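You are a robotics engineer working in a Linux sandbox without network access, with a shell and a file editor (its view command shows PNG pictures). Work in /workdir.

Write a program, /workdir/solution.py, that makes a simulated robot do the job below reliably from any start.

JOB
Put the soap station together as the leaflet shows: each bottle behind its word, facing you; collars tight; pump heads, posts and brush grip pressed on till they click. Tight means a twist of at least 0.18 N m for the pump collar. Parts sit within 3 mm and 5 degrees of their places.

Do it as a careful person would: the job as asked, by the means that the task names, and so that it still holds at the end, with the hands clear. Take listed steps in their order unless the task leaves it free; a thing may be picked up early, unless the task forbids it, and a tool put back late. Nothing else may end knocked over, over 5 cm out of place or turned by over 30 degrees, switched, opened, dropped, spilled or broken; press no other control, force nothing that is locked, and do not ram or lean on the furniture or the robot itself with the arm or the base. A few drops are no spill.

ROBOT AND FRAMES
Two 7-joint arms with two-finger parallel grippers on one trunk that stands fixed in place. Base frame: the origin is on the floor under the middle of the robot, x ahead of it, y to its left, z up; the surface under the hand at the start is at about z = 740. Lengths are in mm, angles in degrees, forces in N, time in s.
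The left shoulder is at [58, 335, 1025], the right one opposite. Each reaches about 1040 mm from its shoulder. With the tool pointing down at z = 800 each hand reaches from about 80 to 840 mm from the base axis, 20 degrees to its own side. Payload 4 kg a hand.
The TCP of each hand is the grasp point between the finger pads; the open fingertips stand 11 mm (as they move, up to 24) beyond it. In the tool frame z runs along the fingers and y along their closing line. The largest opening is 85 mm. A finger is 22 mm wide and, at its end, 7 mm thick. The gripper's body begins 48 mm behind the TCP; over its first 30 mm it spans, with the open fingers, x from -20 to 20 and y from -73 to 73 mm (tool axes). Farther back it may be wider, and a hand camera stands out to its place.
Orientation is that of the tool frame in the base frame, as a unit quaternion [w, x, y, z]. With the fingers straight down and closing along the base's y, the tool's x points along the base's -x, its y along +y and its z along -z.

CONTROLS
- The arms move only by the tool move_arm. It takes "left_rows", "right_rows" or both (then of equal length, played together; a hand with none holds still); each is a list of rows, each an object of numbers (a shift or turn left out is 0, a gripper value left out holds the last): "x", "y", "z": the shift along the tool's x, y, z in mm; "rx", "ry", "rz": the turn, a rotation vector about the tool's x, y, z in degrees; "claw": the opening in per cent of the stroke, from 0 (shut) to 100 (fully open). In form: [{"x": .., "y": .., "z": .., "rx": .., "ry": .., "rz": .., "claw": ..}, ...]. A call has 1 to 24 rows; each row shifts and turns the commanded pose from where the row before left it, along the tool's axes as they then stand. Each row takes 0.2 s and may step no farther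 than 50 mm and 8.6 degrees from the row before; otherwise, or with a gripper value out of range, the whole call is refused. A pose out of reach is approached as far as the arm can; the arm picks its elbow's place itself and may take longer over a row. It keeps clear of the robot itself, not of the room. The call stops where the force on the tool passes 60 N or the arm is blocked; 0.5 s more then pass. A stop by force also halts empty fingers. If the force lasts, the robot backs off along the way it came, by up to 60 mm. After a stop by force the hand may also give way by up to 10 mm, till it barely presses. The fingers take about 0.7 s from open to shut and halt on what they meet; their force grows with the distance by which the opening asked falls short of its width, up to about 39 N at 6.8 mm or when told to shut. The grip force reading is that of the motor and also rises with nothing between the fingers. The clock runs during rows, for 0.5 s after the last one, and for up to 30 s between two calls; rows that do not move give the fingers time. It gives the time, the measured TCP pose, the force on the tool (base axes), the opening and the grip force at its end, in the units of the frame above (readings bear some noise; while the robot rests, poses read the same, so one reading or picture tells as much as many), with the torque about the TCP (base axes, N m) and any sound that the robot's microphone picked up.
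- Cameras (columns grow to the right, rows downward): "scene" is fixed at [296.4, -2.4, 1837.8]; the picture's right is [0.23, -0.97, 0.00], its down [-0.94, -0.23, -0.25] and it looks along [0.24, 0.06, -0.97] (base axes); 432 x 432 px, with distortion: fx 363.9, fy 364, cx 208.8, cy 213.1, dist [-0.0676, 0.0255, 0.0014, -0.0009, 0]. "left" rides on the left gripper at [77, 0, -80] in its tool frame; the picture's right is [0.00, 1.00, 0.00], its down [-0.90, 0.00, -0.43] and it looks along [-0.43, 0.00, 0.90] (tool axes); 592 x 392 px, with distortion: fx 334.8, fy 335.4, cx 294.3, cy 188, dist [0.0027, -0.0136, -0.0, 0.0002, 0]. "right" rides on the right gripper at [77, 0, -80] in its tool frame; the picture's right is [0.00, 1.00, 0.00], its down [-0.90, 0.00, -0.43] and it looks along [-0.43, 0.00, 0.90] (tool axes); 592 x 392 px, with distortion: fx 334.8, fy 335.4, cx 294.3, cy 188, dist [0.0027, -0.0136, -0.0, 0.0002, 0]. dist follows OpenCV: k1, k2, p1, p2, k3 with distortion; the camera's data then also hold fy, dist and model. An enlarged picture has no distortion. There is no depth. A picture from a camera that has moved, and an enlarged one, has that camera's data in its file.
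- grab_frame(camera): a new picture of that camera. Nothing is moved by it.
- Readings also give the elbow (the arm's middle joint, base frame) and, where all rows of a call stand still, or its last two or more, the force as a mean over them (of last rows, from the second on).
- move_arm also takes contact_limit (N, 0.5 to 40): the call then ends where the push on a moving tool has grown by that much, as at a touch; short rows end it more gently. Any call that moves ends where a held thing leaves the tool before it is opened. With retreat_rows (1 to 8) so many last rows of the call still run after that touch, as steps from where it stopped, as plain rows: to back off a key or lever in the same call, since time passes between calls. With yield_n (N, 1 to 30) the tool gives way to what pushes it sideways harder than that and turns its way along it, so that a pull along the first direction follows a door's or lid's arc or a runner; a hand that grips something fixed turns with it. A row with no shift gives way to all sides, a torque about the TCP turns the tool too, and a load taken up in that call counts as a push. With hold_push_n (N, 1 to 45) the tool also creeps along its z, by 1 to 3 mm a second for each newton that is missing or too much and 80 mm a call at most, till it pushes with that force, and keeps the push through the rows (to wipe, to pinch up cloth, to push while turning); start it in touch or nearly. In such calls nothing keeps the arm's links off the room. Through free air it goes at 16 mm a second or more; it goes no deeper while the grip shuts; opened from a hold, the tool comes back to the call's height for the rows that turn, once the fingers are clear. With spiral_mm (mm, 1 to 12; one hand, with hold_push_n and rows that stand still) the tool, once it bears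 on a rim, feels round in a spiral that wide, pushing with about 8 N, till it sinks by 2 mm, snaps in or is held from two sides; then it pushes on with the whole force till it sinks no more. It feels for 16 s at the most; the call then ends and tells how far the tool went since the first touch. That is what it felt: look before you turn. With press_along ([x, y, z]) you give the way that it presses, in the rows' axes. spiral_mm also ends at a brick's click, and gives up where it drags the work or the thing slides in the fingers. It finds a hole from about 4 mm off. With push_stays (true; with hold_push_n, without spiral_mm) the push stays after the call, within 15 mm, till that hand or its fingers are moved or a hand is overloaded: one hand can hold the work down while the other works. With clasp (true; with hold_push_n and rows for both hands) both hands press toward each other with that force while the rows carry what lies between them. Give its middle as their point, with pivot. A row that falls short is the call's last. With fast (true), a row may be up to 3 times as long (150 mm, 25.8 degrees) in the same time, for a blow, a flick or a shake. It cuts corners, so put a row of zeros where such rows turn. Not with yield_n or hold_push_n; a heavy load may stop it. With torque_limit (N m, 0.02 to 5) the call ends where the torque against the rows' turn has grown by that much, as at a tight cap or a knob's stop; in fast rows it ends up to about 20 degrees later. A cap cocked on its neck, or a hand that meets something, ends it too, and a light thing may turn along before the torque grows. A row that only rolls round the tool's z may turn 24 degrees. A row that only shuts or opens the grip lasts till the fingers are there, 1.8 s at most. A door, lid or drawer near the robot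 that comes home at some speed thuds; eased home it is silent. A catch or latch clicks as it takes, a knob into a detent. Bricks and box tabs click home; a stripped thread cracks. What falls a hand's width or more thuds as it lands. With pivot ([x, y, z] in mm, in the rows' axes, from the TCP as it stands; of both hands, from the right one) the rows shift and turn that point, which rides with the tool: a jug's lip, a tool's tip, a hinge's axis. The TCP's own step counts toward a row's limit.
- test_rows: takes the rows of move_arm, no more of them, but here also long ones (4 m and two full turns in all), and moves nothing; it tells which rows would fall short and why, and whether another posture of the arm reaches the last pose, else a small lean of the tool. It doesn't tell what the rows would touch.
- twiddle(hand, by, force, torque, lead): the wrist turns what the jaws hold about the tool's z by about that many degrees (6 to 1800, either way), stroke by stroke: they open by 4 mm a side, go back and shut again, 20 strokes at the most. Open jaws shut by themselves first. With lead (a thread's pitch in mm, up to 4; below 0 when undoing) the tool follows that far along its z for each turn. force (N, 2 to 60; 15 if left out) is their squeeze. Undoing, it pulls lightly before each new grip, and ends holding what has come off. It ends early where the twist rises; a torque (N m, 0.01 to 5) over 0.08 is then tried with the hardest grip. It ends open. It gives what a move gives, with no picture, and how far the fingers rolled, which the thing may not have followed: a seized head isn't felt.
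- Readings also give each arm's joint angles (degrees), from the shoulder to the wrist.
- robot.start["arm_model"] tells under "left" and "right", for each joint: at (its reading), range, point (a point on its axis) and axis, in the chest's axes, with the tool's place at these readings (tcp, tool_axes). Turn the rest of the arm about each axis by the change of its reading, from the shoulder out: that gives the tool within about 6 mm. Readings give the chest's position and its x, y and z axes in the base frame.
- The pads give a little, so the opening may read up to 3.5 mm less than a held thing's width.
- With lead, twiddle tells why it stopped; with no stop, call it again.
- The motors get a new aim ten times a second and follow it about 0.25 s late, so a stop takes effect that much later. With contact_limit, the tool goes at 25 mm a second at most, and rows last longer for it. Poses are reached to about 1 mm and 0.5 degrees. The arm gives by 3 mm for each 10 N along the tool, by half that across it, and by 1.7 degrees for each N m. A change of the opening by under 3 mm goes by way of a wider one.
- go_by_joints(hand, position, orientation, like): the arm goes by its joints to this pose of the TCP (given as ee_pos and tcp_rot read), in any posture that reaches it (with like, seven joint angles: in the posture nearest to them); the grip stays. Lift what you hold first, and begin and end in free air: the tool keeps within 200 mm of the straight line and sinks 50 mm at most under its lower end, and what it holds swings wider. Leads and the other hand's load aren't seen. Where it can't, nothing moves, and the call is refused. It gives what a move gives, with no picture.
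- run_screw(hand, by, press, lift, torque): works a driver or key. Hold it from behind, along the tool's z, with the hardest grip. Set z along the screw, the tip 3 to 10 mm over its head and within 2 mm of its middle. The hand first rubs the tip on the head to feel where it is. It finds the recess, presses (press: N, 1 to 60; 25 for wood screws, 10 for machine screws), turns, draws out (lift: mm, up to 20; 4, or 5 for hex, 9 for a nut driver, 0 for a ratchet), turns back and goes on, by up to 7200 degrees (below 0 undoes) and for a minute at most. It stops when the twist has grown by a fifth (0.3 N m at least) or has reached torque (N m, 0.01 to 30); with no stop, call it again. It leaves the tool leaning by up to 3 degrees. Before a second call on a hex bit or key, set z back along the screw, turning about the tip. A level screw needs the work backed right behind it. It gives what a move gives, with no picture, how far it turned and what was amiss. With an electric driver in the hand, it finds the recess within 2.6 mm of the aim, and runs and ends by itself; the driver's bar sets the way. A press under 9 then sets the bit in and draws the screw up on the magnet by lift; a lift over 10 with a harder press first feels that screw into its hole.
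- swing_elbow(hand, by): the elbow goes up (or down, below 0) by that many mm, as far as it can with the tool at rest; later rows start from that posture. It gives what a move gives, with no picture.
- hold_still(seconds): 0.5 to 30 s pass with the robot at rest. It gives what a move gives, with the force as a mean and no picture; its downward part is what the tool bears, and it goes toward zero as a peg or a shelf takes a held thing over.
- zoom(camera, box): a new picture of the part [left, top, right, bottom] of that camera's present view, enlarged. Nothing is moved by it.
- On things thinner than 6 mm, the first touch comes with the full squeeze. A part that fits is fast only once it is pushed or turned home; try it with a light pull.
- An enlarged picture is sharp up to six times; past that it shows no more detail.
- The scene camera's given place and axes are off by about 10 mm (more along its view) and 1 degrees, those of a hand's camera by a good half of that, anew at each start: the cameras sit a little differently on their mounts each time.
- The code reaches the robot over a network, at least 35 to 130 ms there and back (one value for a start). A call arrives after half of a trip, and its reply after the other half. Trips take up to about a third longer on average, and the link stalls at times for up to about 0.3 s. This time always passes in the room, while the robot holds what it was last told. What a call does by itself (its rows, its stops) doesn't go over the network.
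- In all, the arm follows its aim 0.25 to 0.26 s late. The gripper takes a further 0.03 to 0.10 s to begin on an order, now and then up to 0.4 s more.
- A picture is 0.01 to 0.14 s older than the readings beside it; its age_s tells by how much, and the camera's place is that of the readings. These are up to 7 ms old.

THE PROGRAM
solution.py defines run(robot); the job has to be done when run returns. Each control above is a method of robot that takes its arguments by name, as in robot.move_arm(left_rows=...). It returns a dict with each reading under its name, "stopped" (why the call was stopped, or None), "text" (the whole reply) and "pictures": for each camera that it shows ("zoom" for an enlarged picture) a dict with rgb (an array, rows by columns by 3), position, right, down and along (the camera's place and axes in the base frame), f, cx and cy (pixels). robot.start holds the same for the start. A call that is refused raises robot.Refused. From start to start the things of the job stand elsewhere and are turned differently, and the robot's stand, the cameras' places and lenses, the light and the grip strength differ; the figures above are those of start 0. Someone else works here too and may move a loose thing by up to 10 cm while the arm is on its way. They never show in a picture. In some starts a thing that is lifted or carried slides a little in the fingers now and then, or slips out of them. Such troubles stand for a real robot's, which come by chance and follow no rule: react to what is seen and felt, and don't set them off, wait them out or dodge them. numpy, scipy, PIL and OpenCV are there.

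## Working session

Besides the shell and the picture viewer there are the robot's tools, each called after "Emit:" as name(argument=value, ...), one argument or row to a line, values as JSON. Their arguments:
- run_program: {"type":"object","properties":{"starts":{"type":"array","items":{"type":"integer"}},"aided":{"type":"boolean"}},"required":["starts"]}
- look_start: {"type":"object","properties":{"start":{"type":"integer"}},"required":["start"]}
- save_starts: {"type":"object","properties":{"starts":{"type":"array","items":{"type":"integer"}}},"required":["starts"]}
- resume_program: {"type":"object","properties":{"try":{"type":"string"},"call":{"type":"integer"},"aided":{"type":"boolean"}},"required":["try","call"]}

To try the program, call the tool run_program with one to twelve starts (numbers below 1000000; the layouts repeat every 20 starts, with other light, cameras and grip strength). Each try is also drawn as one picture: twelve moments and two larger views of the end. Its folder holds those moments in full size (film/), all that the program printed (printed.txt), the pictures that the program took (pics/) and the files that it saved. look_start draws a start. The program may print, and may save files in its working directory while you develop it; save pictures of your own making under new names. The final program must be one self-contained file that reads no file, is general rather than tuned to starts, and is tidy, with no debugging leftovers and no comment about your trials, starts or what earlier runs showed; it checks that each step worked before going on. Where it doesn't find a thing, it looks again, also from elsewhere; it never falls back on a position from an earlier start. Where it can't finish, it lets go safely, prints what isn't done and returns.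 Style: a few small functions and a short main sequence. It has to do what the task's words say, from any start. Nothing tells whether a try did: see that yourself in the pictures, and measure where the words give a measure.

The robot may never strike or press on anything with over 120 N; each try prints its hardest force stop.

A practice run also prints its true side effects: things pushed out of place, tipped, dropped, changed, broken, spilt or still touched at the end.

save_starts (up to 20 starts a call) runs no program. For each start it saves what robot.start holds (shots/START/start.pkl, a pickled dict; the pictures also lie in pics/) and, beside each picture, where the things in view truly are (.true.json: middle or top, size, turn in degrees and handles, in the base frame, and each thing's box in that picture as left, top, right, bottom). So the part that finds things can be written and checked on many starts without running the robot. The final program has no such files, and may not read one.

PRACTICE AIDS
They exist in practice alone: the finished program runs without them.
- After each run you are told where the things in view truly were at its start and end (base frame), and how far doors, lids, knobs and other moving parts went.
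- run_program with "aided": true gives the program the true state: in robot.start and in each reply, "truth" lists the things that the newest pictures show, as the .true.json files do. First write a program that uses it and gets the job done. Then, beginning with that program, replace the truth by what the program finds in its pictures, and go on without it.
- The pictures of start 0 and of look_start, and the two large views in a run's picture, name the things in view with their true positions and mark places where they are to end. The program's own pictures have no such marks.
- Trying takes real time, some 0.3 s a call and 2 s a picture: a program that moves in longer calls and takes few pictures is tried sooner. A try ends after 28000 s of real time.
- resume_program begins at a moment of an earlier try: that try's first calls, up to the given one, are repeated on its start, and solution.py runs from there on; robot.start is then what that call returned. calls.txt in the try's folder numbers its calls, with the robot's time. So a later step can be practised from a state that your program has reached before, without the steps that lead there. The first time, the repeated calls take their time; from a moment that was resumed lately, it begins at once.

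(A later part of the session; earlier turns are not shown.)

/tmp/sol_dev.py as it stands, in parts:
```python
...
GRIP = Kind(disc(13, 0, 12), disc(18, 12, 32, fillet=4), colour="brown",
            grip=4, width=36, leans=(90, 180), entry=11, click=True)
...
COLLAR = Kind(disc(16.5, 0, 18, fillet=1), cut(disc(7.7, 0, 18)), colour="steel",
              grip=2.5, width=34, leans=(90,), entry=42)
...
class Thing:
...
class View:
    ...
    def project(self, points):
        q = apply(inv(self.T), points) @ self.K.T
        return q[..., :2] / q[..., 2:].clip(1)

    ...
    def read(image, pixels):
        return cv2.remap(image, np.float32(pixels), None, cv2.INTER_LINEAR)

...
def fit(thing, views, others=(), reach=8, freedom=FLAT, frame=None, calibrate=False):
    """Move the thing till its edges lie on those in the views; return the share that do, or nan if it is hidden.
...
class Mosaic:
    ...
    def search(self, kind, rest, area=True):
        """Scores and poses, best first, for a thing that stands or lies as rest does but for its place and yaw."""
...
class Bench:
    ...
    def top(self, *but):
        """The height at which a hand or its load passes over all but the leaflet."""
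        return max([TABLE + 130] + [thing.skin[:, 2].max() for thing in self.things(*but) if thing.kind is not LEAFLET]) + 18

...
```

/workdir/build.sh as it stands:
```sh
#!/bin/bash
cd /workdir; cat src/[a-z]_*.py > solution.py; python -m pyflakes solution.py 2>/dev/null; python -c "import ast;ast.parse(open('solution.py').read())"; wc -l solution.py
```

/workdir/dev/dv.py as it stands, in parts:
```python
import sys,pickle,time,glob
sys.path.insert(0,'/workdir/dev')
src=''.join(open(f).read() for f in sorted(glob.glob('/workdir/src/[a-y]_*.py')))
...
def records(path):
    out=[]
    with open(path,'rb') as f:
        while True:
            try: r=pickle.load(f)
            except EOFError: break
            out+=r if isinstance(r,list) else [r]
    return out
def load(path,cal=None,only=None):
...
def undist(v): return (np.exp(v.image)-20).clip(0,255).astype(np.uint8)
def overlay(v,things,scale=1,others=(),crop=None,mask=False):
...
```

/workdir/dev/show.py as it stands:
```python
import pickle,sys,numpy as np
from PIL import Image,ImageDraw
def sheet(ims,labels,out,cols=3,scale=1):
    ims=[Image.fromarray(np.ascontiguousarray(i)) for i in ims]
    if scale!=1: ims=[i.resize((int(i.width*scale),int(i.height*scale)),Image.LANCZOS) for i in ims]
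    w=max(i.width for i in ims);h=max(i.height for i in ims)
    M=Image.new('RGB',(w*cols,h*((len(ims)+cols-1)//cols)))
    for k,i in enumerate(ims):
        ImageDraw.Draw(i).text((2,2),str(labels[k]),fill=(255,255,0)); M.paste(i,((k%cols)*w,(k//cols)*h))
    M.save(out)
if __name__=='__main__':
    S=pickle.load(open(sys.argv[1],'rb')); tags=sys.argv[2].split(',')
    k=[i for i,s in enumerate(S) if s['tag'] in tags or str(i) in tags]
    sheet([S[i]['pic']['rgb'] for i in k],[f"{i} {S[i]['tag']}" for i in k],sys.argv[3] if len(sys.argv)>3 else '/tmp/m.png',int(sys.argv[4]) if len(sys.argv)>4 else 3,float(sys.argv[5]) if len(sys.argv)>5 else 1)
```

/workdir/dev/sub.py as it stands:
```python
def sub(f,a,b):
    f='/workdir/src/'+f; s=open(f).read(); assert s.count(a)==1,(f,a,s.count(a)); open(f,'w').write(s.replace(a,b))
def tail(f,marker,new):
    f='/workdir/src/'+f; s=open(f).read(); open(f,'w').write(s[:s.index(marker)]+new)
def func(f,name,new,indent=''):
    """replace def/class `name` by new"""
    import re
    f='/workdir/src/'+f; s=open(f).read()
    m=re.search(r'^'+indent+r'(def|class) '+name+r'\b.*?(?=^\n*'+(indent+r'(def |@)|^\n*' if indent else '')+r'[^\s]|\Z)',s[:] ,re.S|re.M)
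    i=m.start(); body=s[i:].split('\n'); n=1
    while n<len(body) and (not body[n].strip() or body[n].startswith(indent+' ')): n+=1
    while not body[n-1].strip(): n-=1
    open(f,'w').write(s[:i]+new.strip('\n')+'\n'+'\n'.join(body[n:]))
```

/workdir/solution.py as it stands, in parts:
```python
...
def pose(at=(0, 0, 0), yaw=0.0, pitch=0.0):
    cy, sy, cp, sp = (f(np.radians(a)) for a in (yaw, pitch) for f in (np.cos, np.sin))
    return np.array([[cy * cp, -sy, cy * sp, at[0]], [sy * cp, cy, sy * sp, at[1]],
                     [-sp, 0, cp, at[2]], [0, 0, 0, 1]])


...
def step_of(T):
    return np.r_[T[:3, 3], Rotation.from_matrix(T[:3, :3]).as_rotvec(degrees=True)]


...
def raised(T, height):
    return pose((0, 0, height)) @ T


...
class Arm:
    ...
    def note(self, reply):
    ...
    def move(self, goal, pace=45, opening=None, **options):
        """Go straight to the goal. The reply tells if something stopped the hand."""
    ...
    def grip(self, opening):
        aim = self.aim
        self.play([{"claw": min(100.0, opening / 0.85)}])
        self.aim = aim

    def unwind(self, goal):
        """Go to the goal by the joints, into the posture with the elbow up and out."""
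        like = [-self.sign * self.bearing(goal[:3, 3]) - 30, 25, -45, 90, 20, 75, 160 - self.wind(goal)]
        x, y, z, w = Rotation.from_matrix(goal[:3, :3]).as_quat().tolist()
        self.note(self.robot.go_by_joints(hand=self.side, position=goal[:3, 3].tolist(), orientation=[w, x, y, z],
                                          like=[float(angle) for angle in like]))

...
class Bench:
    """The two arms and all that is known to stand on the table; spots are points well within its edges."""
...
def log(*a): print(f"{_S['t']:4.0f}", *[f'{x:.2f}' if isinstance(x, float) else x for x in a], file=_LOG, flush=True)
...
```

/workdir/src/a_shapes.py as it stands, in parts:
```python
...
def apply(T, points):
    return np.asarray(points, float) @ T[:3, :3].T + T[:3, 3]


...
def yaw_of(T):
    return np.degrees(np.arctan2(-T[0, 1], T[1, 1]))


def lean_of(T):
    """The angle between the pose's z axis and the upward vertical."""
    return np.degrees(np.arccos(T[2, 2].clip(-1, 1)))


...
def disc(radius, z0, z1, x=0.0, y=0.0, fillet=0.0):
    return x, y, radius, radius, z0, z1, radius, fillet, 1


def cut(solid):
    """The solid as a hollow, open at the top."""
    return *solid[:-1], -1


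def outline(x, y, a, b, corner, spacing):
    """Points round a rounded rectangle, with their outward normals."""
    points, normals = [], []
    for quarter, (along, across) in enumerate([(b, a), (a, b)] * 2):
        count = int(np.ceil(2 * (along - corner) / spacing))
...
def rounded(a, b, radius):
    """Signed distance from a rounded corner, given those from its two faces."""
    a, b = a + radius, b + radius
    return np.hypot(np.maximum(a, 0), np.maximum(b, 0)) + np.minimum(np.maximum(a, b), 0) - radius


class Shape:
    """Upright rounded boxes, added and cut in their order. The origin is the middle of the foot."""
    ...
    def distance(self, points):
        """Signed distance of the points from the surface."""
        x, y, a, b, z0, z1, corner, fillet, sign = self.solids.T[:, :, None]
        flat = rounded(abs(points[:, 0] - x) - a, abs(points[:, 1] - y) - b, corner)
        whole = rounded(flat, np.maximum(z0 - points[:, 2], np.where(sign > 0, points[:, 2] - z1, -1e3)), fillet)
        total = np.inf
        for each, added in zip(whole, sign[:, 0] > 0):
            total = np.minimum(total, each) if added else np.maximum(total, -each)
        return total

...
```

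View /tmp/m.png

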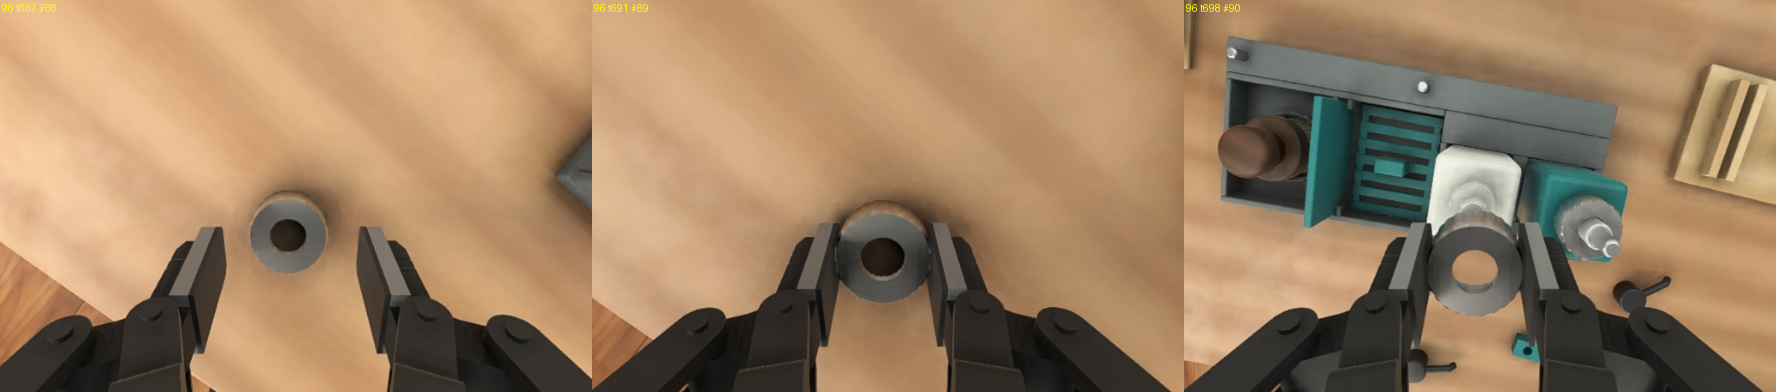

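```bash
cd /workdir && V=1 python dev/lg.py 017_start84 280 321 'picture|slide' | sed 's/ j \[[^]]*\]//; s/\["TOUCH.*/T/' | cut -c1-130 | head -44;  V=1 python dev/lg.py 017_start97 712 735 'picture|slide' | sed 's/\["TOUCH.*/T/' | cut -c1-130 | tail -16
```

```text
280 r [589.6 -300.9 873.2] F [0.8 0.3 -0.1] w 5.80
280 move [590.4 -301.5 870. ] err [0.9 -0.7 -3.1 0. 0. -0.1]
283 r [512.8 -24.8 867.9] F [0.2 0.7 -0.2] w 5.80
283 move [512.8 -22.7 870. ] err [-1. 2.1 1.9 -0.2 0.2 0.4]
284 r [513.7 -22.5 851.1] F [0.1 0.4 -0.7] w 5.80
284 move [512.8 -22.7 851.3] err [0.7 -0.2 0.6 -0. -0.3 -0.1]
284 FIT hand DIVIDER 0.93 [523.1 -22.4 818.1] yaw 89.4 tilt 0.3 | off [2.1 0.6 -6.9] true yaw -90.00 tilt 0
284 FIT refit BASE 0.78 [533.7 -82.8 764. ] yaw -90.5 tilt 0.0 | off [-0.3 0.2 0. ] true yaw -90.00 tilt 0
286 r [513.7 -20.5 842.3] F [-0.2 0. -0.4] w 5.80
286 move [513.1 -22.6 843.3] err [-0. -2.1 1.1 -0.1 -0.5 -0. ]
289 r [516.2 -22. 830.9] F [-0.5 -0.8 -1. ] w 5.80 T
289 move [513.1 -22.6 804.5] err [15.8 -0.7 -21.4 0. -0.1 -0.1]
289 touch 0 [2.9 0.6 21.7]
291 r [514.7 -22.3 830.4] F [-0.5 -0.5 0. ] w 5.80 T
291 move [513.1 -22.6 804.3] err [14.4 -0.3 -21.9 -0. 0.5 0.1]
291 touch 1 [2. 0.3 21.2]
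292 r [516.6 -20.8 832.7] F [0.1 0.4 -0.1] w 5.80
292 move [516.6 -21.6 832.5] err [0. -0.8 -0.2 0.1 -0.6 -0.4]
294 r [517.3 -21.3 830.8] F [0.4 -0.2 -0.3] w 5.80 T
294 move [516.6 -21.6 804.3] err [13.8 -0.3 -22.7 0.2 -0.1 -0.3]
294 touch 2 [4. 1.4 21.6]
295 r [516.4 -23. 833.1] F [-1.1 0.6 -0.5] w 5.80
295 move [516.6 -22.8 832.8] err [-0.1 0.1 -0.4 -0. -0.2 0.1]
297 r [515.8 -22.2 830.9] F [-0.2 0.6 0.5] w 5.80 T
297 move [516.6 -22.8 804.3] err [12.6 -0.7 -23.5 0. -0.1 0. ]
297 touch 3 [2.5 0.4 21.7]
298 r [515.9 -23.1 832.6] F [0.4 -0.7 0.2] w 5.80
298 move [516.9 -23.1 832.9] err [-1. -0. -0.3 -0. -0.2 0.1]
300 r [516.7 -22.6 830.9] F [-0.8 -0.5 0.7] w 5.80 T
300 move [516.9 -23.1 804.3] err [13.1 -0.5 -23.2 0. -0.1 0. ]
300 touch 4 [3.4 0. 21.7]
301 r [515.2 -21. 831.9] F [0.3 -0.2 -0.2] w 5.80
301 move [515.6 -20.6 832.9] err [-0.9 0.4 0.6 0. -0.2 0. ]
303 r [515.6 -21.2 830.8] F [-1.7 -0.1 1. ] w 5.80 T
303 move [515.6 -20.6 804.3] err [13.2 0.6 -23. -0.1 0.1 -0. ]
303 touch 5 [2.6 1.3 21.6]
304 r [515.3 -24.3 832.7] F [-0.4 0. 0.1] w 5.80
304 move [515.9 -23.8 832.9] err [-0.6 0.4 -0.2 -0.1 0. -0. ]
306 r [516.5 -23.8 830.7] F [0.4 -0.1 0.8] w 5.80 T
306 move [515.9 -23.8 804.3] err [13.7 -0.1 -22.6 -0.1 0.1 -0. ]
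306 touch 6 [3.5 -1.3 21.5]
307 r [515.7 -19.5 834.2] F [0.7 -0.7 -0.5] w 5.80
307 move [515.9 -20.1 832.8] err [0.5 -0.6 -1.4 0.1 -0.6 0.1]
309 r [516.8 -20. 830.7] F [-0.2 0.1 -0.1] w 5.80 T
726 l [692.6 210.5 1036. ] F [0. -0.2 -0.9] w 14.70 j [10 27 -4 81 8 43 -12]
726 move [693.4 210.1 1035. ] err [-0.2 -0.4 -1.3 0.3 -0.2 0. ]
727 l [695. 212.4 910.7] F [-0.1 -0.3 0.5] w 14.70 j [11 35 -1 92 11 23 -15]
727 move [693.4 210.1 909.5] err [1.8 -2.5 -0.3 0.4 -0.1 0.1]
727 FIT hand POST 0.77 [701.9 211.7 867.4] yaw 35.0 tilt 0.3 | off [0.9 -1.3 0.4] true yaw 119.00 tilt 1
727 FIT refit BASE 0.65 [658.5 66.6 764. ] yaw -85.5 tilt 0.0 | off [0.5 -1.4 0. ] true yaw -86.00 tilt 0
729 l [692.6 207.5 901.5] F [0.4 0.7 -0.5] w 14.70 j [12 36 -1 94 11 21 -16]
729 move [693. 209. 901.5] err [-0.2 1.5 -0. -0.2 0.2 -0.1]
732 l [691.2 207.6 889.6] F [0. 0.7 0.3] w 14.70 j [12 36 -1 95 11 19 -16] T
732 move [693. 209. 870.8] err [8. 1.5 -17.1 -0.3 0.4 -0.2]
732 touch 0 [-1. -2.1 14.1]
734 l [696.6 207.8 889.3] F [0.3 -0.3 1.1] w 14.70 j [12 37 -1 94 11 19 -16] T
734 move [693. 209. 865.5] err [15.1 0.8 -18.7 -0.4 0.7 -0. ]
734 touch 1 [4.8 -1.9 13.8]
735 l [692. 206.6 891.6] F [-0.1 0.1 -1.2] w 14.70 j [12 36 0 94 11 20 -16]
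735 move [692. 207. 891.3] err [0.2 0.3 -0.1 -0.3 0.2 -0. ]
```

```bash
cd /workdir && ./build.sh && cat >> solution.py <<'E'


def _run(robot):
    bench = Bench(robot); arm = bench.arms[0]
    def go(v, n, **kw):
        R = cmd[0][:3, :3]; d = R.T @ np.array(v, float) / n
        r = arm.note(robot.move_arm(left_rows=[dict(x=d[0], y=d[1], z=d[2])] * n, **kw))
        cmd[0] = pose(v) @ cmd[0]
        log('GO', v, n, kw, 'meas-cmd', arm.T[:3, 3] - cmd[0][:3, 3], 'at', arm.T[:3, 3], 'F', np.array(r['left_force']), 'rot', step_of(inv(cmd[0]) @ arm.T)[3:])
        return r
    for tilt, at in ((0, (330, 130)), (30, (330, 130)), (45, (340, 130))):
        T = pose((*at, 790), 180, 180) @ pose(pitch=tilt)
        T = pose((*at, 790), 90, 180 + tilt)
        arm.unwind(raised(T, 130)); arm.grip(0)
        arm.move(raised(T, 0), 15); cmd = [arm.T.copy()]
        log('GO tilt', tilt, 'z axis', T[:3, 2])
        for v, n in (((0, 0, 0), 1), ((0, 0, 10), 2), ((0, 0, -10), 2), ((0, 0, 10), 5), ((0, 0, -10), 5), ((0, 0, 0), 1), ((0, 0, 0), 3), ((1, 0, 0), 1), ((1, 0, 0), 1), ((1, 0, 0), 1), ((-1, 0, 0), 1), ((-1, 0, 0), 1), ((-1, 0, 0), 1), ((0, 0, 100), 3), ((0, 0, 0), 2), ((0, 0, -100), 3), ((0, 0, 0), 2)):
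            go(v, n)
        for limit, n in ((3.5, 18), (14, 18), (14, 18), (4, 24)):
            z = cmd[0][2, 3]
            r = go((0, 0, 752 - z), n if z > 775 else int((z - 752) / (2 if limit != 4 else 1)), contact_limit=limit)
            if limit == 3.5 and not tilt: log('GO', r['text'])
            cmd[0][2, 3] = arm.T[2, 3]
            go((0, 0, 0), 3)
            go((0, 0, 3), 2)
        arm.move(raised(arm.T, 130))
E
```

```text
1322 solution.py
```

Emit:
run_program(
  starts=[0],
  aided=true,
)

```text
start 0: the program ran to its end; ended at 129 s after 99 calls; force stops 0; side effects: none; picture: runs/018_start0/film.png
truly, at the start (base frame, mm): soap station base middle [623.0, 30.0, 764.0], turned -90.0 degrees; white soap bottle middle [574.0, 335.0, 795.0], turned 15.0 degrees; pump insert middle [680.0, 325.0, 810.0], turned 97.0 degrees; teal soap bottle middle [463.0, 220.0, 795.0], turned -170.0 degrees; pump insert middle [687.0, 265.0, 810.0], turned 97.0 degrees; sponge divider middle [601.0, -188.0, 783.0], turned -94.0 degrees; sponge grate middle [510.0, -423.0, 754.0], turned -113.0 degrees; brush head middle [408.0, 51.0, 762.0], turned 24.0 degrees; cloth rail middle [413.0, -363.0, 746.0], turned 82.0 degrees; pump collar middle [639.0, 431.0, 749.0], turned -13.0 degrees; pump head middle [429.0, -166.0, 749.0], turned 79.0 degrees; rail post middle [597.0, -248.0, 811.0], turned 86.0 degrees; pump collar middle [573.0, 223.0, 749.0], turned 167.0 degrees; pump head middle [426.0, 346.0, 749.0], turned -5.0 degrees; rail post middle [593.0, -301.0, 811.0], turned 86.0 degrees; brush grip middle [736.0, 63.0, 756.0], turned 121.0 degrees
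truly, at the end (base frame, mm): soap station base middle [623.0, 30.0, 764.0], turned -90.0 degrees; white soap bottle middle [574.0, 335.0, 795.0], turned 15.0 degrees; pump insert middle [680.0, 325.0, 810.0], turned 97.0 degrees; teal soap bottle middle [463.0, 220.0, 795.0], turned -170.0 degrees; pump insert middle [687.0, 265.0, 810.0], turned 97.0 degrees; sponge divider middle [601.0, -188.0, 783.0], turned -94.0 degrees; sponge grate middle [510.0, -423.0, 754.0], turned -113.0 degrees; brush head middle [408.0, 51.0, 762.0], turned 24.0 degrees; cloth rail middle [413.0, -363.0, 746.0], turned 82.0 degrees; pump collar middle [639.0, 431.0, 749.0], turned -13.0 degrees; pump head middle [429.0, -166.0, 749.0], turned 79.0 degrees; rail post middle [597.0, -248.0, 811.0], turned 86.0 degrees; pump collar middle [573.0, 223.0, 749.0], turned 167.0 degrees; pump head middle [426.0, 346.0, 749.0], turned -5.0 degrees; rail post middle [593.0, -301.0, 811.0], turned 86.0 degrees; brush grip middle [736.0, 63.0, 756.0], turned 121.0 degrees
```

```bash
cd /workdir && grep -A0 "GO\|commanded pose now" runs/018_start0/log.txt | grep -v "^ *[0-9]* *l \[" | sed 's/  */ /g; s/\[ /[/g; s/contact_limit/cl/; s/{} //' | cut -c1-220
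```

```text
 11 GO tilt 0 z axis [0. 0. -1.]
--
 12 GO (0, 0, 0) 1 meas-cmd [0.3 -0.2 0.5] at [330. 130.1 790.6] F [0.8 -0.1 0.6] rot [0.1 0.1 0. ]
--
 13 GO (0, 0, 10) 2 meas-cmd [0.2 -0.4 0.3] at [329.9 129.9 800.4] F [-0.2 0.2 -0.7] rot [0.1 0.1 0. ]
--
 14 GO (0, 0, -10) 2 meas-cmd [0.3 0.5 0.9] at [330. 130.8 791. ] F [0.2 -0.2 0.4] rot [0.1 0.1 0. ]
--
 15 GO (0, 0, 10) 5 meas-cmd [0.1 -0.3 0.5] at [329.8 130. 800.6] F [-0.1 -0.3 1.1] rot [0.1 0.1 0. ]
--
 17 GO (0, 0, -10) 5 meas-cmd [0.5 -0.6 0.3] at [330.2 129.7 790.4] F [-0.5 -0.5 0.6] rot [0.1 0.1 0. ]
--
 18 GO (0, 0, 0) 1 meas-cmd [0.5 -0.5 0.4] at [330.2 129.8 790.5] F [-0.2 0. -0.7] rot [0.1 0.1 0. ]
--
 19 GO (0, 0, 0) 3 meas-cmd [0.5 -0.5 0.4] at [330.2 129.8 790.5] F [-0.1 0.5 -0.4] rot [0.1 0.1 0. ]
--
 20 GO (1, 0, 0) 1 meas-cmd [-0.5 -0.5 0.4] at [330.2 129.8 790.5] F [0.1 -0.3 0.2] rot [0.1 0.1 0. ]
--
 21 GO (1, 0, 0) 1 meas-cmd [0.3 0. 0.3] at [332. 130.3 790.4] F [-0.1 -1.3 0.5] rot [0.1 0.1 0. ]
--
 22 GO (1, 0, 0) 1 meas-cmd [0.3 -0.8 0.3] at [333. 129.5 790.4] F [0.3 1. -0.4] rot [0.1 0.1 0. ]
--
 22 GO (-1, 0, 0) 1 meas-cmd [0.2 -0.1 0.3] at [331.9 130.2 790.4] F [0. -0.6 -0.3] rot [0.1 0.1 0. ]
--
 23 GO (-1, 0, 0) 1 meas-cmd [0.4 -0.6 0.2] at [331.1 129.7 790.3] F [0. -0.4 -0.2] rot [0.1 0.1 0. ]
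--
 24 GO (-1, 0, 0) 1 meas-cmd [0.4 0.1 0.6] at [330.1 130.4 790.7] F [-0.7 1. -0.7] rot [0.1 0.1 0. ]
--
 25 GO (0, 0, 100) 3 meas-cmd [0.9 -0.5 0.8] at [330.6 129.8 890.9] F [-0.1 0. -0.1] rot [0.2 0.1 0. ]
--
 26 GO (0, 0, 0) 2 meas-cmd [0.6 -0.7 0.8] at [330.3 129.6 890.9] F [0.4 -0.8 -0.2] rot [0. 0. 0.]
--
 28 GO (0, 0, -100) 3 meas-cmd [-0.2 -0.1 0.8] at [329.5 130.2 790.9] F [0.5 0.4 -0.4] rot [0. 0. 0.]
--
 29 GO (0, 0, 0) 2 meas-cmd [0.1 -0.2 1. ] at [329.8 130.1 791.1] F [-0.2 0.3 -0.8] rot [0. 0. 0.]
--
 33 GO (0, 0, np.float64(-38.10000000000002)) 18 {'cl': 3.5} meas-cmd [0.4 0. 0.4] at [330.1 130.3 752.4] F [0.1 -0.5 0. ] rot [0. 0. 0.]
 33 GO t: 32.8
--
 34 GO (0, 0, 0) 3 meas-cmd [0.6 -0.1 0.4] at [330.3 130.2 752.8] F [-0.9 0. -0.6] rot [0. 0. 0.]
--
 35 GO (0, 0, 3) 2 meas-cmd [0.3 -0.2 0.3] at [330. 130.1 755.7] F [0.2 0.7 -0.4] rot [0. 0. 0.]
--
 36 GO (0, 0, np.float64(-3.3999999999999773)) 1 {'cl': 14} meas-cmd [0.5 -0.2 0.4] at [330.2 130.1 752.4] F [0.2 -0.2 -0.4] rot [0. 0. 0.]
--
 37 GO (0, 0, 0) 3 meas-cmd [0.5 -0.2 -0.2] at [330.2 130.1 752.2] F [-0.2 0.5 0.3] rot [0. 0. 0.]
--
 38 GO (0, 0, 3) 2 meas-cmd [0.2 0.2 -0.5] at [329.9 130.5 754.9] F [-0.5 0.5 0.6] rot [0. 0. 0.]
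--
 39 GO (0, 0, np.float64(-3.3999999999999773)) 1 {'cl': 14} meas-cmd [0.2 -0.2 -0.5] at [329.9 130.1 751.5] F [-0.3 0.2 -0.5] rot [0. 0. 0.]
--
 40 GO (0, 0, 0) 3 meas-cmd [0.3 -0.2 0.3] at [330. 130.1 751.8] F [0. 0.4 0.9] rot [0. 0. 0.]
--
 41 GO (0, 0, 3) 2 meas-cmd [-0.1 -0.1 0.3] at [329.6 130.2 754.8] F [0.6 -0.2 -0.1] rot [0. 0. 0.]
--
 42 GO (0, 0, np.float64(-2.5)) 2 {'cl': 4} meas-cmd [0.1 0.1 0.4] at [329.8 130.4 752.4] F [0.2 -0.2 -0.5] rot [0. 0. 0.]
--
 43 GO (0, 0, 0) 3 meas-cmd [0.2 0.1 0.3] at [329.9 130.4 752.7] F [-0.6 0. -0.1] rot [0. 0. 0.]
--
 44 GO (0, 0, 3) 2 meas-cmd [0.9 0.3 -0.2] at [330.6 130.6 755.2] F [-0.2 0.5 0.3] rot [0. 0. 0.]
--
 52 GO tilt 30 z axis [-0. -0.5 -0.9]
--
 53 GO (0, 0, 0) 1 meas-cmd [0.1 0. 0.1] at [330. 130.1 789.7] F [0.8 0.2 -0.1] rot [0.1 -0.1 0. ]
--
 54 GO (0, 0, 10) 2 meas-cmd [0.7 -0.1 0.6] at [330.6 130. 800.2] F [0.1 0.3 0.8] rot [0.1 -0.1 0. ]
--
 55 GO (0, 0, -10) 2 meas-cmd [0.9 -0.2 0.5] at [330.8 129.9 790.1] F [1. 0.9 -1.2] rot [-0.1 -0.1 -0. ]
--
 57 GO (0, 0, 10) 5 meas-cmd [0.4 -0.1 0.8] at [330.3 130. 800.4] F [0. 0.2 -0.2] rot [0.1 -0.1 0. ]
--
 58 GO (0, 0, -10) 5 meas-cmd [0.9 -0.4 0.8] at [330.8 129.7 790.4] F [0.9 0.4 0.2] rot [0.1 -0.1 0. ]
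--
 59 GO (0, 0, 0) 1 meas-cmd [0.7 -0.3 0.8] at [330.6 129.8 790.4] F [0.4 0. 0. ] rot [0.1 -0.1 0. ]
--
 60 GO (0, 0, 0) 3 meas-cmd [0.7 -0.3 0.8] at [330.6 129.8 790.4] F [0.5 0.2 0.4] rot [0.1 -0.1 0. ]
--
 61 GO (1, 0, 0) 1 meas-cmd [1. 0. 0.8] at [331.9 130.1 790.4] F [0. 0.1 0.5] rot [0.1 -0.1 0. ]
--
 62 GO (1, 0, 0) 1 meas-cmd [0.9 -0.9 1.1] at [332.8 129.2 790.7] F [0. 0.6 0. ] rot [0.1 -0.1 0. ]
--
 63 GO (1, 0, 0) 1 meas-cmd [1. -0.5 1. ] at [333.9 129.6 790.6] F [-0.3 -0.8 -0.4] rot [0.1 -0.1 0. ]
--
 64 GO (-1, 0, 0) 1 meas-cmd [0.8 -0.7 0.8] at [332.7 129.4 790.4] F [0.2 -0.1 0. ] rot [0.1 -0.1 0. ]
--
 65 GO (-1, 0, 0) 1 meas-cmd [0.7 -1. 0.7] at [331.6 129.1 790.3] F [-0.1 0.1 -0.1] rot [0.1 -0.1 0. ]
--
 65 GO (-1, 0, 0) 1 meas-cmd [0.7 0. 1. ] at [330.6 130.1 790.6] F [0. -0.5 -0.6] rot [0.1 -0.1 0. ]
--
 67 GO (0, 0, 100) 3 meas-cmd [0.1 -0.8 -0.7] at [330. 129.3 888.9] F [-0.3 0.1 0.5] rot [0.4 -0.4 0. ]
--
 68 GO (0, 0, 0) 2 meas-cmd [0. -1.2 -0.6] at [329.9 128.9 889. ] F [0.5 0.5 0.9] rot [0.2 -0.1 0.1]
--
 69 GO (0, 0, -100) 3 meas-cmd [0.5 -0.5 -0.2] at [330.4 129.6 789.4] F [0.3 0.8 0.4] rot [0.3 0.1 -0. ]
--
 70 GO (0, 0, 0) 2 meas-cmd [0.4 -0.3 0. ] at [330.3 129.8 789.6] F [1.2 -0.1 0.4] rot [0.2 -0.1 0.1]
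--
 74 GO (0, 0, np.float64(-37.60000000000002)) 18 {'cl': 3.5} meas-cmd [1.3 -0.2 0.1] at [331.2 129.9 752.1] F [0.3 -0.3 0.8] rot [0.2 -0.1 0.1]
--
 75 GO (0, 0, 0) 3 meas-cmd [1.2 -0.1 0.1] at [331.1 130. 752.2] F [-0.5 0. -0.3] rot [0.2 -0.1 0.1]
--
 76 GO (0, 0, 3) 2 meas-cmd [1. -0.1 0.2] at [330.9 130. 755.3] F [0. -0.2 0.4] rot [0.4 -0.2 -0.1]
--
 77 GO (0, 0, np.float64(-3.1000000000000227)) 1 {'cl': 14} meas-cmd [1. -0.1 0.2] at [330.9 130. 752.2] F [0.6 1.2 -0.3] rot [0.2 -0.1 0.1]
--
 78 GO (0, 0, 0) 3 meas-cmd [1. 0. 0.2] at [330.9 130.1 752.4] F [-0.8 -0.1 0. ] rot [0.2 -0.1 0.1]
--
 79 GO (0, 0, 3) 2 meas-cmd [0.6 0.1 -0.2] at [330.5 130.2 755. ] F [0.5 0.7 0.6] rot [0.2 -0.1 0.1]
--
 80 GO (0, 0, np.float64(-3.2000000000000455)) 1 {'cl': 14} meas-cmd [1.2 -0.1 0.4] at [331.1 130. 752.4] F [0.7 -0.2 0.5] rot [0.2 -0.1 0.1]
--
 82 GO (0, 0, 0) 3 meas-cmd [1.2 0. 0.1] at [331.1 130.1 752.5] F [0.1 -0.4 0.7] rot [0.2 -0.1 0.1]
--
 82 GO (0, 0, 3) 2 meas-cmd [0.6 0.3 -0.3] at [330.5 130.4 755.1] F [1.1 -0.8 0.1] rot [0.3 -0.1 -0. ]
--
 84 GO (0, 0, np.float64(-3.3999999999999773)) 3 {'cl': 4} meas-cmd [0.9 -0.2 -0.1] at [330.8 129.9 751.9] F [0.5 0.1 -0.1] rot [0.2 -0.1 0.1]
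--
 85 GO (0, 0, 0) 3 meas-cmd [1. 0. 0.1] at [330.9 130.1 752. ] F [0.7 0.3 -0.6] rot [0.2 -0.1 0.1]
--
 86 GO (0, 0, 3) 2 meas-cmd [0.5 -0.1 -0.3] at [330.4 130. 754.6] F [0.3 -0.1 0.1] rot [0.2 -0.2 0.1]
--
 92 GO tilt 45 z axis [-0. -0.7 -0.7]
--
 93 GO (0, 0, 0) 1 meas-cmd [-0.1 0. 0. ] at [339.6 130.2 790.1] F [-0.7 0.8 -0.2] rot [0.1 -0.1 0. ]
--
 94 GO (0, 0, 10) 2 meas-cmd [-0.1 -0.1 -0.2] at [339.6 130.1 799.9] F [0.6 -0.4 -0.5] rot [0.2 -0.2 -0. ]
--
 95 GO (0, 0, -10) 2 meas-cmd [-0.1 -0.4 0. ] at [339.6 129.8 790.1] F [-0.6 0. -0.4] rot [0. 0. -0.]
--
 97 GO (0, 0, 10) 5 meas-cmd [-0.7 -0.4 -0.1] at [339. 129.8 800. ] F [-0.7 0.6 0.8] rot [0.2 -0.2 -0. ]
--
 98 GO (0, 0, -10) 5 meas-cmd [0.4 -0.4 -0.8] at [340.1 129.8 789.3] F [0.5 -0.7 0.4] rot [0. 0. -0.]
--
 99 GO (0, 0, 0) 1 meas-cmd [0.4 -0.3 -0.6] at [340.1 129.9 789.5] F [0.6 0. -1.3] rot [0. 0. -0.]
--
 100 GO (0, 0, 0) 3 meas-cmd [0.4 -0.4 -0.6] at [340.1 129.8 789.5] F [1. 0.7 0.7] rot [0. 0. -0.]
--
 101 GO (1, 0, 0) 1 meas-cmd [0.3 0.1 -0.4] at [341. 130.3 789.7] F [0. 0.6 0. ] rot [0. 0. -0.]
--
 102 GO (1, 0, 0) 1 meas-cmd [0.4 -0.6 -0.4] at [342.1 129.6 789.7] F [0.8 0.3 0.9] rot [0. 0. -0.]
--
 103 GO (1, 0, 0) 1 meas-cmd [0.5 -0.5 -0.3] at [343.2 129.7 789.8] F [0.2 0.1 0.7] rot [0. 0. -0.]
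--
 104 GO (-1, 0, 0) 1 meas-cmd [0.5 -0.7 -0.4] at [342.2 129.5 789.7] F [0.4 -0.1 0.2] rot [0. 0. -0.]
--
 104 GO (-1, 0, 0) 1 meas-cmd [0.3 0.3 -0.3] at [341. 130.5 789.8] F [-1.1 -1.1 0.1] rot [0. 0. -0.]
--
 105 GO (-1, 0, 0) 1 meas-cmd [0.2 -0.1 -0.4] at [339.9 130.1 789.7] F [0.3 0. 0.3] rot [0. 0. -0.]
--
 106 GO (0, 0, 100) 3 meas-cmd [-0.4 -0.5 -0.8] at [339.3 129.7 889.3] F [0. -0.3 -0.4] rot [0.1 -0.4 -0.1]
--
 107 GO (0, 0, 0) 2 meas-cmd [0. -0.2 -1.1] at [339.7 130. 889. ] F [0. -0.2 -0.6] rot [0. -0.1 -0.3]
--
 108 GO (0, 0, -100) 3 meas-cmd [-0.5 -0.6 -0.5] at [339.2 129.6 789.6] F [0.7 -0.6 1.1] rot [-0.1 0.2 -0.3]
--
 110 GO (0, 0, 0) 2 meas-cmd [-0.4 -0.5 -0.4] at [339.3 129.7 789.7] F [0. 0.6 -1. ] rot [0. -0.1 -0.3]
 113 GO (0, 0, np.float64(-38.10000000000002)) 18 {'cl': 3.5} meas-cmd [0.3 -0.9 12.1] at [340. 129.3 764.1] F [-0.2 0.8 0.1] rot [0. -0.1 -0.3]
--
 114 GO (0, 0, 0) 3 meas-cmd [0.4 -0.8 0.1] at [340.1 129.4 764.2] F [0.1 -0.4 0.2] rot [0. -0.1 -0.3]
--
 115 GO (0, 0, 3) 2 meas-cmd [0.5 -0.5 0.7] at [340.2 129.7 767.8] F [0.2 -0.9 0.3] rot [0. -0.1 -0.3]
 118 GO (0, 0, np.float64(-15.100000000000023)) 7 {'cl': 14} meas-cmd [-0.8 0. 6.1] at [338.9 130.2 758.1] F [-0.1 0.2 0.2] rot [0. 0.1 0. ]
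--
 119 GO (0, 0, 0) 3 meas-cmd [-0.7 0. 0. ] at [339. 130.2 758.1] F [-2.4 -0.2 -0.4] rot [-0.2 0.2 0. ]
--
 120 GO (0, 0, 3) 2 meas-cmd [-0.5 0.1 -0.9] at [339.2 130.3 760.2] F [-1.6 -0.4 0.3] rot [-0.1 0.2 -0.1]
 121 GO (0, 0, np.float64(-9.100000000000023)) 4 {'cl': 14} meas-cmd [-0.7 0.3 6.1] at [339. 130.5 758.1] F [-2.3 1.1 0.2] rot [0.1 -0.2 -0.2]
--
 122 GO (0, 0, 0) 3 meas-cmd [-0.6 0. 0. ] at [339.1 130.2 758.1] F [-2.9 1.2 -0.7] rot [0. -0.2 -0.4]
--
 124 GO (0, 0, 3) 2 meas-cmd [-0.7 -0.8 -0.1] at [339. 129.4 761. ] F [-2.6 -0.7 -0.6] rot [-0.1 -0.3 -0.4]
 125 GO (0, 0, np.float64(-9.100000000000023)) 9 {'cl': 4} meas-cmd [-0.7 -0.5 6.1] at [339. 129.7 758.1] F [-1.7 0.3 0. ] rot [0.1 -0.2 -0.2]
--
 126 GO (0, 0, 0) 3 meas-cmd [-0.7 -0.4 0. ] at [339. 129.8 758.1] F [-2.6 -0.2 -0.2] rot [-0.1 -0.2 -0.3]
--
 128 GO (0, 0, 3) 2 meas-cmd [-0.8 -0.2 -0.3] at [338.9 130. 760.8] F [-2.7 -0.8 -1.4] rot [-0.1 -0.2 -0.3]
```

```bash
cd /workdir && ./build.sh && cat >> solution.py <<'E'


def _run(robot):
    bench = Bench(robot); arm = bench.arms[1]
    def go(v, n, **kw):
        R = cmd[0][:3, :3]; d = R.T @ np.array(v, float) / n
        r = arm.note(robot.move_arm(right_rows=[dict(x=d[0], y=d[1], z=d[2])] * n, **kw))
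        cmd[0] = pose(v) @ cmd[0]
        log('GO', int(v[2]), kw.get('contact_limit', ''), 'm-c', arm.T[:2, 3] - cmd[0][:2, 3], 'z', arm.T[2, 3], 'F', np.array(r['right_force']), 'rot', step_of(inv(cmd[0]) @ arm.T)[3:], 'on line' * ('line' in r['text']))
        return r
    for tilt in (30, -30):
        T = pose((490, -60, 790), 180, 180 + tilt)
        arm.unwind(raised(T, 130)); arm.grip(0)
        arm.move(raised(T, 0), 15); cmd = [arm.T.copy()]
        log('GO tilt', tilt, 'z axis', T[:3, 2], arm.joints)
        for limit, pace in ((3.5, 2), (14, 2), (4, 1)):
            z = cmd[0][2, 3]
            r = go((0, 0, 752 - z), int((z - 752) / pace), contact_limit=limit)
            cmd[0][2, 3] = arm.T[2, 3]
            go((0, 0, 0), 3)
            go((0, 0, 3), 2)
        arm.move(raised(arm.T, 130))
E
```

```text
1322 solution.py
```

Emit:
run_program(
  starts=[0],
  aided=true,
)

```text
start 0: the program ran to its end; ended at 56 s after 26 calls; force stops 0; side effects: none; picture: runs/019_start0/film.png
truly, at the start (base frame, mm): soap station base middle [623.0, 30.0, 764.0], turned -90.0 degrees; white soap bottle middle [574.0, 335.0, 795.0], turned 15.0 degrees; pump insert middle [680.0, 325.0, 810.0], turned 97.0 degrees; teal soap bottle middle [463.0, 220.0, 795.0], turned -170.0 degrees; pump insert middle [687.0, 265.0, 810.0], turned 97.0 degrees; sponge divider middle [601.0, -188.0, 783.0], turned -94.0 degrees; sponge grate middle [510.0, -423.0, 754.0], turned -113.0 degrees; brush head middle [408.0, 51.0, 762.0], turned 24.0 degrees; cloth rail middle [413.0, -363.0, 746.0], turned 82.0 degrees; pump collar middle [639.0, 431.0, 749.0], turned -13.0 degrees; pump head middle [429.0, -166.0, 749.0], turned 79.0 degrees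; rail post middle [597.0, -248.0, 811.0], turned 86.0 degrees; pump collar middle [573.0, 223.0, 749.0], turned 167.0 degrees; pump head middle [426.0, 346.0, 749.0], turned -5.0 degrees; rail post middle [593.0, -301.0, 811.0], turned 86.0 degrees; brush grip middle [736.0, 63.0, 756.0], turned 121.0 degrees
truly, at the end (base frame, mm): soap station base middle [623.0, 30.0, 764.0], turned -90.0 degrees; white soap bottle middle [574.0, 335.0, 795.0], turned 15.0 degrees; pump insert middle [680.0, 325.0, 810.0], turned 97.0 degrees; teal soap bottle middle [463.0, 220.0, 795.0], turned -170.0 degrees; pump insert middle [687.0, 265.0, 810.0], turned 97.0 degrees; sponge divider middle [601.0, -188.0, 783.0], turned -94.0 degrees; brush head middle [408.0, 51.0, 762.0], turned 24.0 degrees; cloth rail middle [413.0, -363.0, 746.0], turned 82.0 degrees; pump collar middle [639.0, 431.0, 749.0], turned -13.0 degrees; pump head middle [429.0, -166.0, 749.0], turned 79.0 degrees; rail post middle [597.0, -248.0, 811.0], turned 86.0 degrees; pump collar middle [573.0, 223.0, 749.0], turned 167.0 degrees; pump head middle [426.0, 346.0, 749.0], turned -5.0 degrees; rail post middle [593.0, -301.0, 811.0], turned 86.0 degrees; brush grip middle [736.0, 63.0, 756.0], turned 121.0 degrees; post holder middle [597.0, -243.0, 753.0], turned -94.0 degrees
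```

```bash
cd /workdir && grep -h "GO" runs/019_start0/log.txt | sed 's/  */ /g; s/\[ /[/g' | cut -c1-150; python - <<'E'
import re,glob,numpy as np
# errors of the move to entry+12 (pre-descent) and first touch offsets
A=[]
for f in sorted(glob.glob('runs/017*/log.txt')):
    L=open(f).read().split('\n'); tilt=0
    for i,l in enumerate(L):
        m=re.search(r'PLAN (\w+) .* tilt (\S+)',l)
        if m: kind,tilt=m[1],abs(float(m[2]))
        if 'touch 0 ' in l:
            t=np.array(l.split('[')[1].split(']')[0].split(),float)
            ms=[x for x in L[i-9:i] if '  move ' in x]; j=[x for x in L[i-3:i] if ' j [' in x]
            es=[np.array(x.split('err [')[1].split(']')[0].split(),float) for x in ms]
            A.append([tilt,np.hypot(*es[-2][:2]),np.hypot(*t[:2]),t[2],float(j[-1].split(' j [')[1].split(']')[0].split()[5])])
A=np.array(A); A=A[A[:,2]<10]
for lo,hi in((0,5),(10,20),(25,50)):
    s=A[(A[:,0]>=lo)&(A[:,0]<=hi)]; print(lo,len(s),'pre',np.percentile(s[:,1],[50,90,100]).round(1),'touch',np.percentile(s[:,2],[50,90,100]).round(1))
E
```

```text
 17 GO tilt 30 z axis [0.5 -0. -0.9] [39.1, 39.8, -7.2, 118.1, 91.5, 24.5, -130.3]
 20 GO -38 3.50 m-c [0.3 -0.4] z 766.20 F [0.1 0.3 -0.2] rot [-0. 0. -0.] on line
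 22 GO 0 m-c [0.4 -0.3] z 766.20 F [0.1 -0.2 -0.7] rot [-0. 0. -0.] 
 23 GO 3 m-c [-0.3 -0.6] z 768.60 F [0.1 0.2 0.3] rot [-0. 0. -0.] 
 24 GO -17 14 m-c [-0.2 -0.4] z 766.20 F [-0.3 -1. 0.5] rot [-0.1 0.3 -0. ] on line
 26 GO 0 m-c [-0.2 -0.5] z 766.20 F [-0.7 0.3 -0.5] rot [-0.1 -0.3 -0. ] 
 27 GO 3 m-c [-0.4 -0.6] z 768.90 F [1.1 0.3 0.1] rot [-0.1 -0.3 -0. ] 
 28 GO -17 4 m-c [-0.2 -0.6] z 766.20 F [0.3 0.8 1.1] rot [-0.1 -0.3 -0. ] on line
 30 GO 0 m-c [-0.2 -0.6] z 766.20 F [0. -0.2 0.3] rot [-0.1 -0.3 -0. ] 
 31 GO 3 m-c [-0.5 -0.4] z 768.80 F [-0.2 -0.4 0.6] rot [-0.1 -0.3 -0. ] 
 40 GO tilt -30 z axis [-0.5 0. -0.9] [21.4, 63.3, -8.5, 57.5, -5.4, 86.7, -25.2]
 44 GO -37 3.50 m-c [0.6 -1.2] z 766.30 F [0.3 0.7 1.5] rot [-0. -0. 0.] on line
 45 GO 0 m-c [0.6 -1.1] z 766.30 F [-0.3 0.2 -0.7] rot [-0. -0. 0.] 
 46 GO 3 m-c [0.9 -1.1] z 769.70 F [0.1 -0.5 0. ] rot [-0. 0.1 0. ] 
 48 GO -17 14 m-c [0.8 -1. ] z 766.10 F [-0.3 -0.7 0.2] rot [-0. -0. 0.] on line
 49 GO 0 m-c [0.9 -0.8] z 766.10 F [0.6 0.5 -0.4] rot [-0. 0.1 0. ] 
 50 GO 3 m-c [0.8 -0.9] z 768.50 F [-0.1 0.1 -0.6] rot [-0. -0. 0.] 
 52 GO -17 4 m-c [1.3 -0.6] z 766.10 F [0.4 0.4 1. ] rot [-0. -0. 0.] on line
 53 GO 0 m-c [1.3 -0.6] z 766.10 F [-0.1 -0.7 -0.2] rot [-0. -0. 0.] 
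 54 GO 3 m-c [1. -0.8] z 769.40 F [-0.7 -0.3 0.3] rot [-0. 0.1 0. ] 
0 102 pre [0.7 1.3 1.9] touch [0.7 1.4 2.5]
10 52 pre [0.8 2.  2.8] touch [0.7 1.6 4.1]
25 19 pre [0.8 1.9 2.3] touch [0.9 1.8 3. ]
```

```bash
cd /workdir && python - <<'E'
import sys; sys.path.insert(0,'/workdir/dev')
from sub import *
sub('a_shapes.py','''def cut(solid):
    """The solid as a hollow, open at the top."""
    return *solid[:-1], -1
''','''def cut(solid):
    """The solid as a hollow, open at the top."""
    return *solid[:-1], -1


def bore(solid):
    """The solid as a hollow, open at the foot."""
    return *solid[:-1], -2
''')
sub('a_shapes.py','''        whole = rounded(flat, np.maximum(z0 - points[:, 2], np.where(sign > 0, points[:, 2] - z1, -1e3)), fillet)
''','''        below, above = z0 - points[:, 2] - 1e3 * (sign == -2), points[:, 2] - z1 - 1e3 * (sign == -1)
        whole = rounded(flat, np.maximum(below, above), fillet)
''')
E
cat > dev/t10.py <<'E'
# compare shape variants on recorded close views
import sys,re; sys.path.insert(0,'/workdir/dev')
from dv import *
def samples(name,pattern='017*',tags=('refit','hand'),most=40):
    out=[]
    for path in sorted(glob.glob('/workdir/runs/'+pattern+'/snaps.pk')):
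        F=[r for r in records(path) if r.get('kind')==name and r['fit'] in tags and r['share']>.4 and lean_of(r['T'])<9]
        V,arms=load(path,'run',{f['n'] for f in F})
        for f in F:
            v=V[f['n']]; k=getattr(sol_dev,name); T=pose(f['T'][:3,3],yaw_of(f['T']))
            out.append((f['fit'],v,T))
    return out[:most]
def score(S,shape):
    r=collections.defaultdict(list)
    for tag,v,T in S:
        t=Thing(shape,T); r[tag].append(fit(t,[v],(),8,(3,3,3*(tag=='hand'),0,0,0)))
    return {k:'%.2f min %.2f'%(np.nanmean(x),np.nanmin(x)) for k,x in r.items()}
import collections
E
cat > /tmp/d2.py <<'E'
import sys; sys.path.insert(0,'/workdir/dev')
from t10 import *
S=samples('COLLAR'); print(len(S),score(S,COLLAR))
for z in (14.5,16,17):
  for r in (12.5,14):
    print(z,r,score(S,Shape(disc(16.5,0,18,fillet=1),bore(disc(r,0,z)),cut(disc(7.7,z,18)))))
G=samples('GRIP'); print(len(G),score(G,GRIP))
ims=[overlay(v,[Thing(GRIP,T)],3,crop=330) for _,v,T in G[:10]]+[cv2.resize(undist(v),None,fx=3,fy=3,interpolation=cv2.INTER_CUBIC)[int(c[1])-165:int(c[1])+165,int(c[0])-165:int(c[0])+165] for _,v,T in G[:5] for c in [3*v.project(apply(T,(0,0,22)))]]
sheet(ims,['']*len(ims),'/tmp/m.png',5)
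E
python /tmp/d2.py
```

```text
40 {'refit': '0.64 min 0.42', 'hand': '0.74 min 0.64'}
14.5 12.5 {'refit': '0.64 min 0.36', 'hand': '0.71 min 0.65'}
14.5 14 {'refit': '0.66 min 0.44', 'hand': '0.77 min 0.66'}
16 12.5 {'refit': '0.59 min 0.37', 'hand': '0.63 min 0.55'}
16 14 {'refit': '0.60 min 0.40', 'hand': '0.67 min 0.57'}
17 12.5 {'refit': '0.51 min 0.33', 'hand': '0.53 min 0.44'}
17 14 {'refit': '0.49 min 0.33', 'hand': '0.56 min 0.46'}
30 {'refit': '0.56 min 0.44', 'hand': '0.79 min 0.67'}
```

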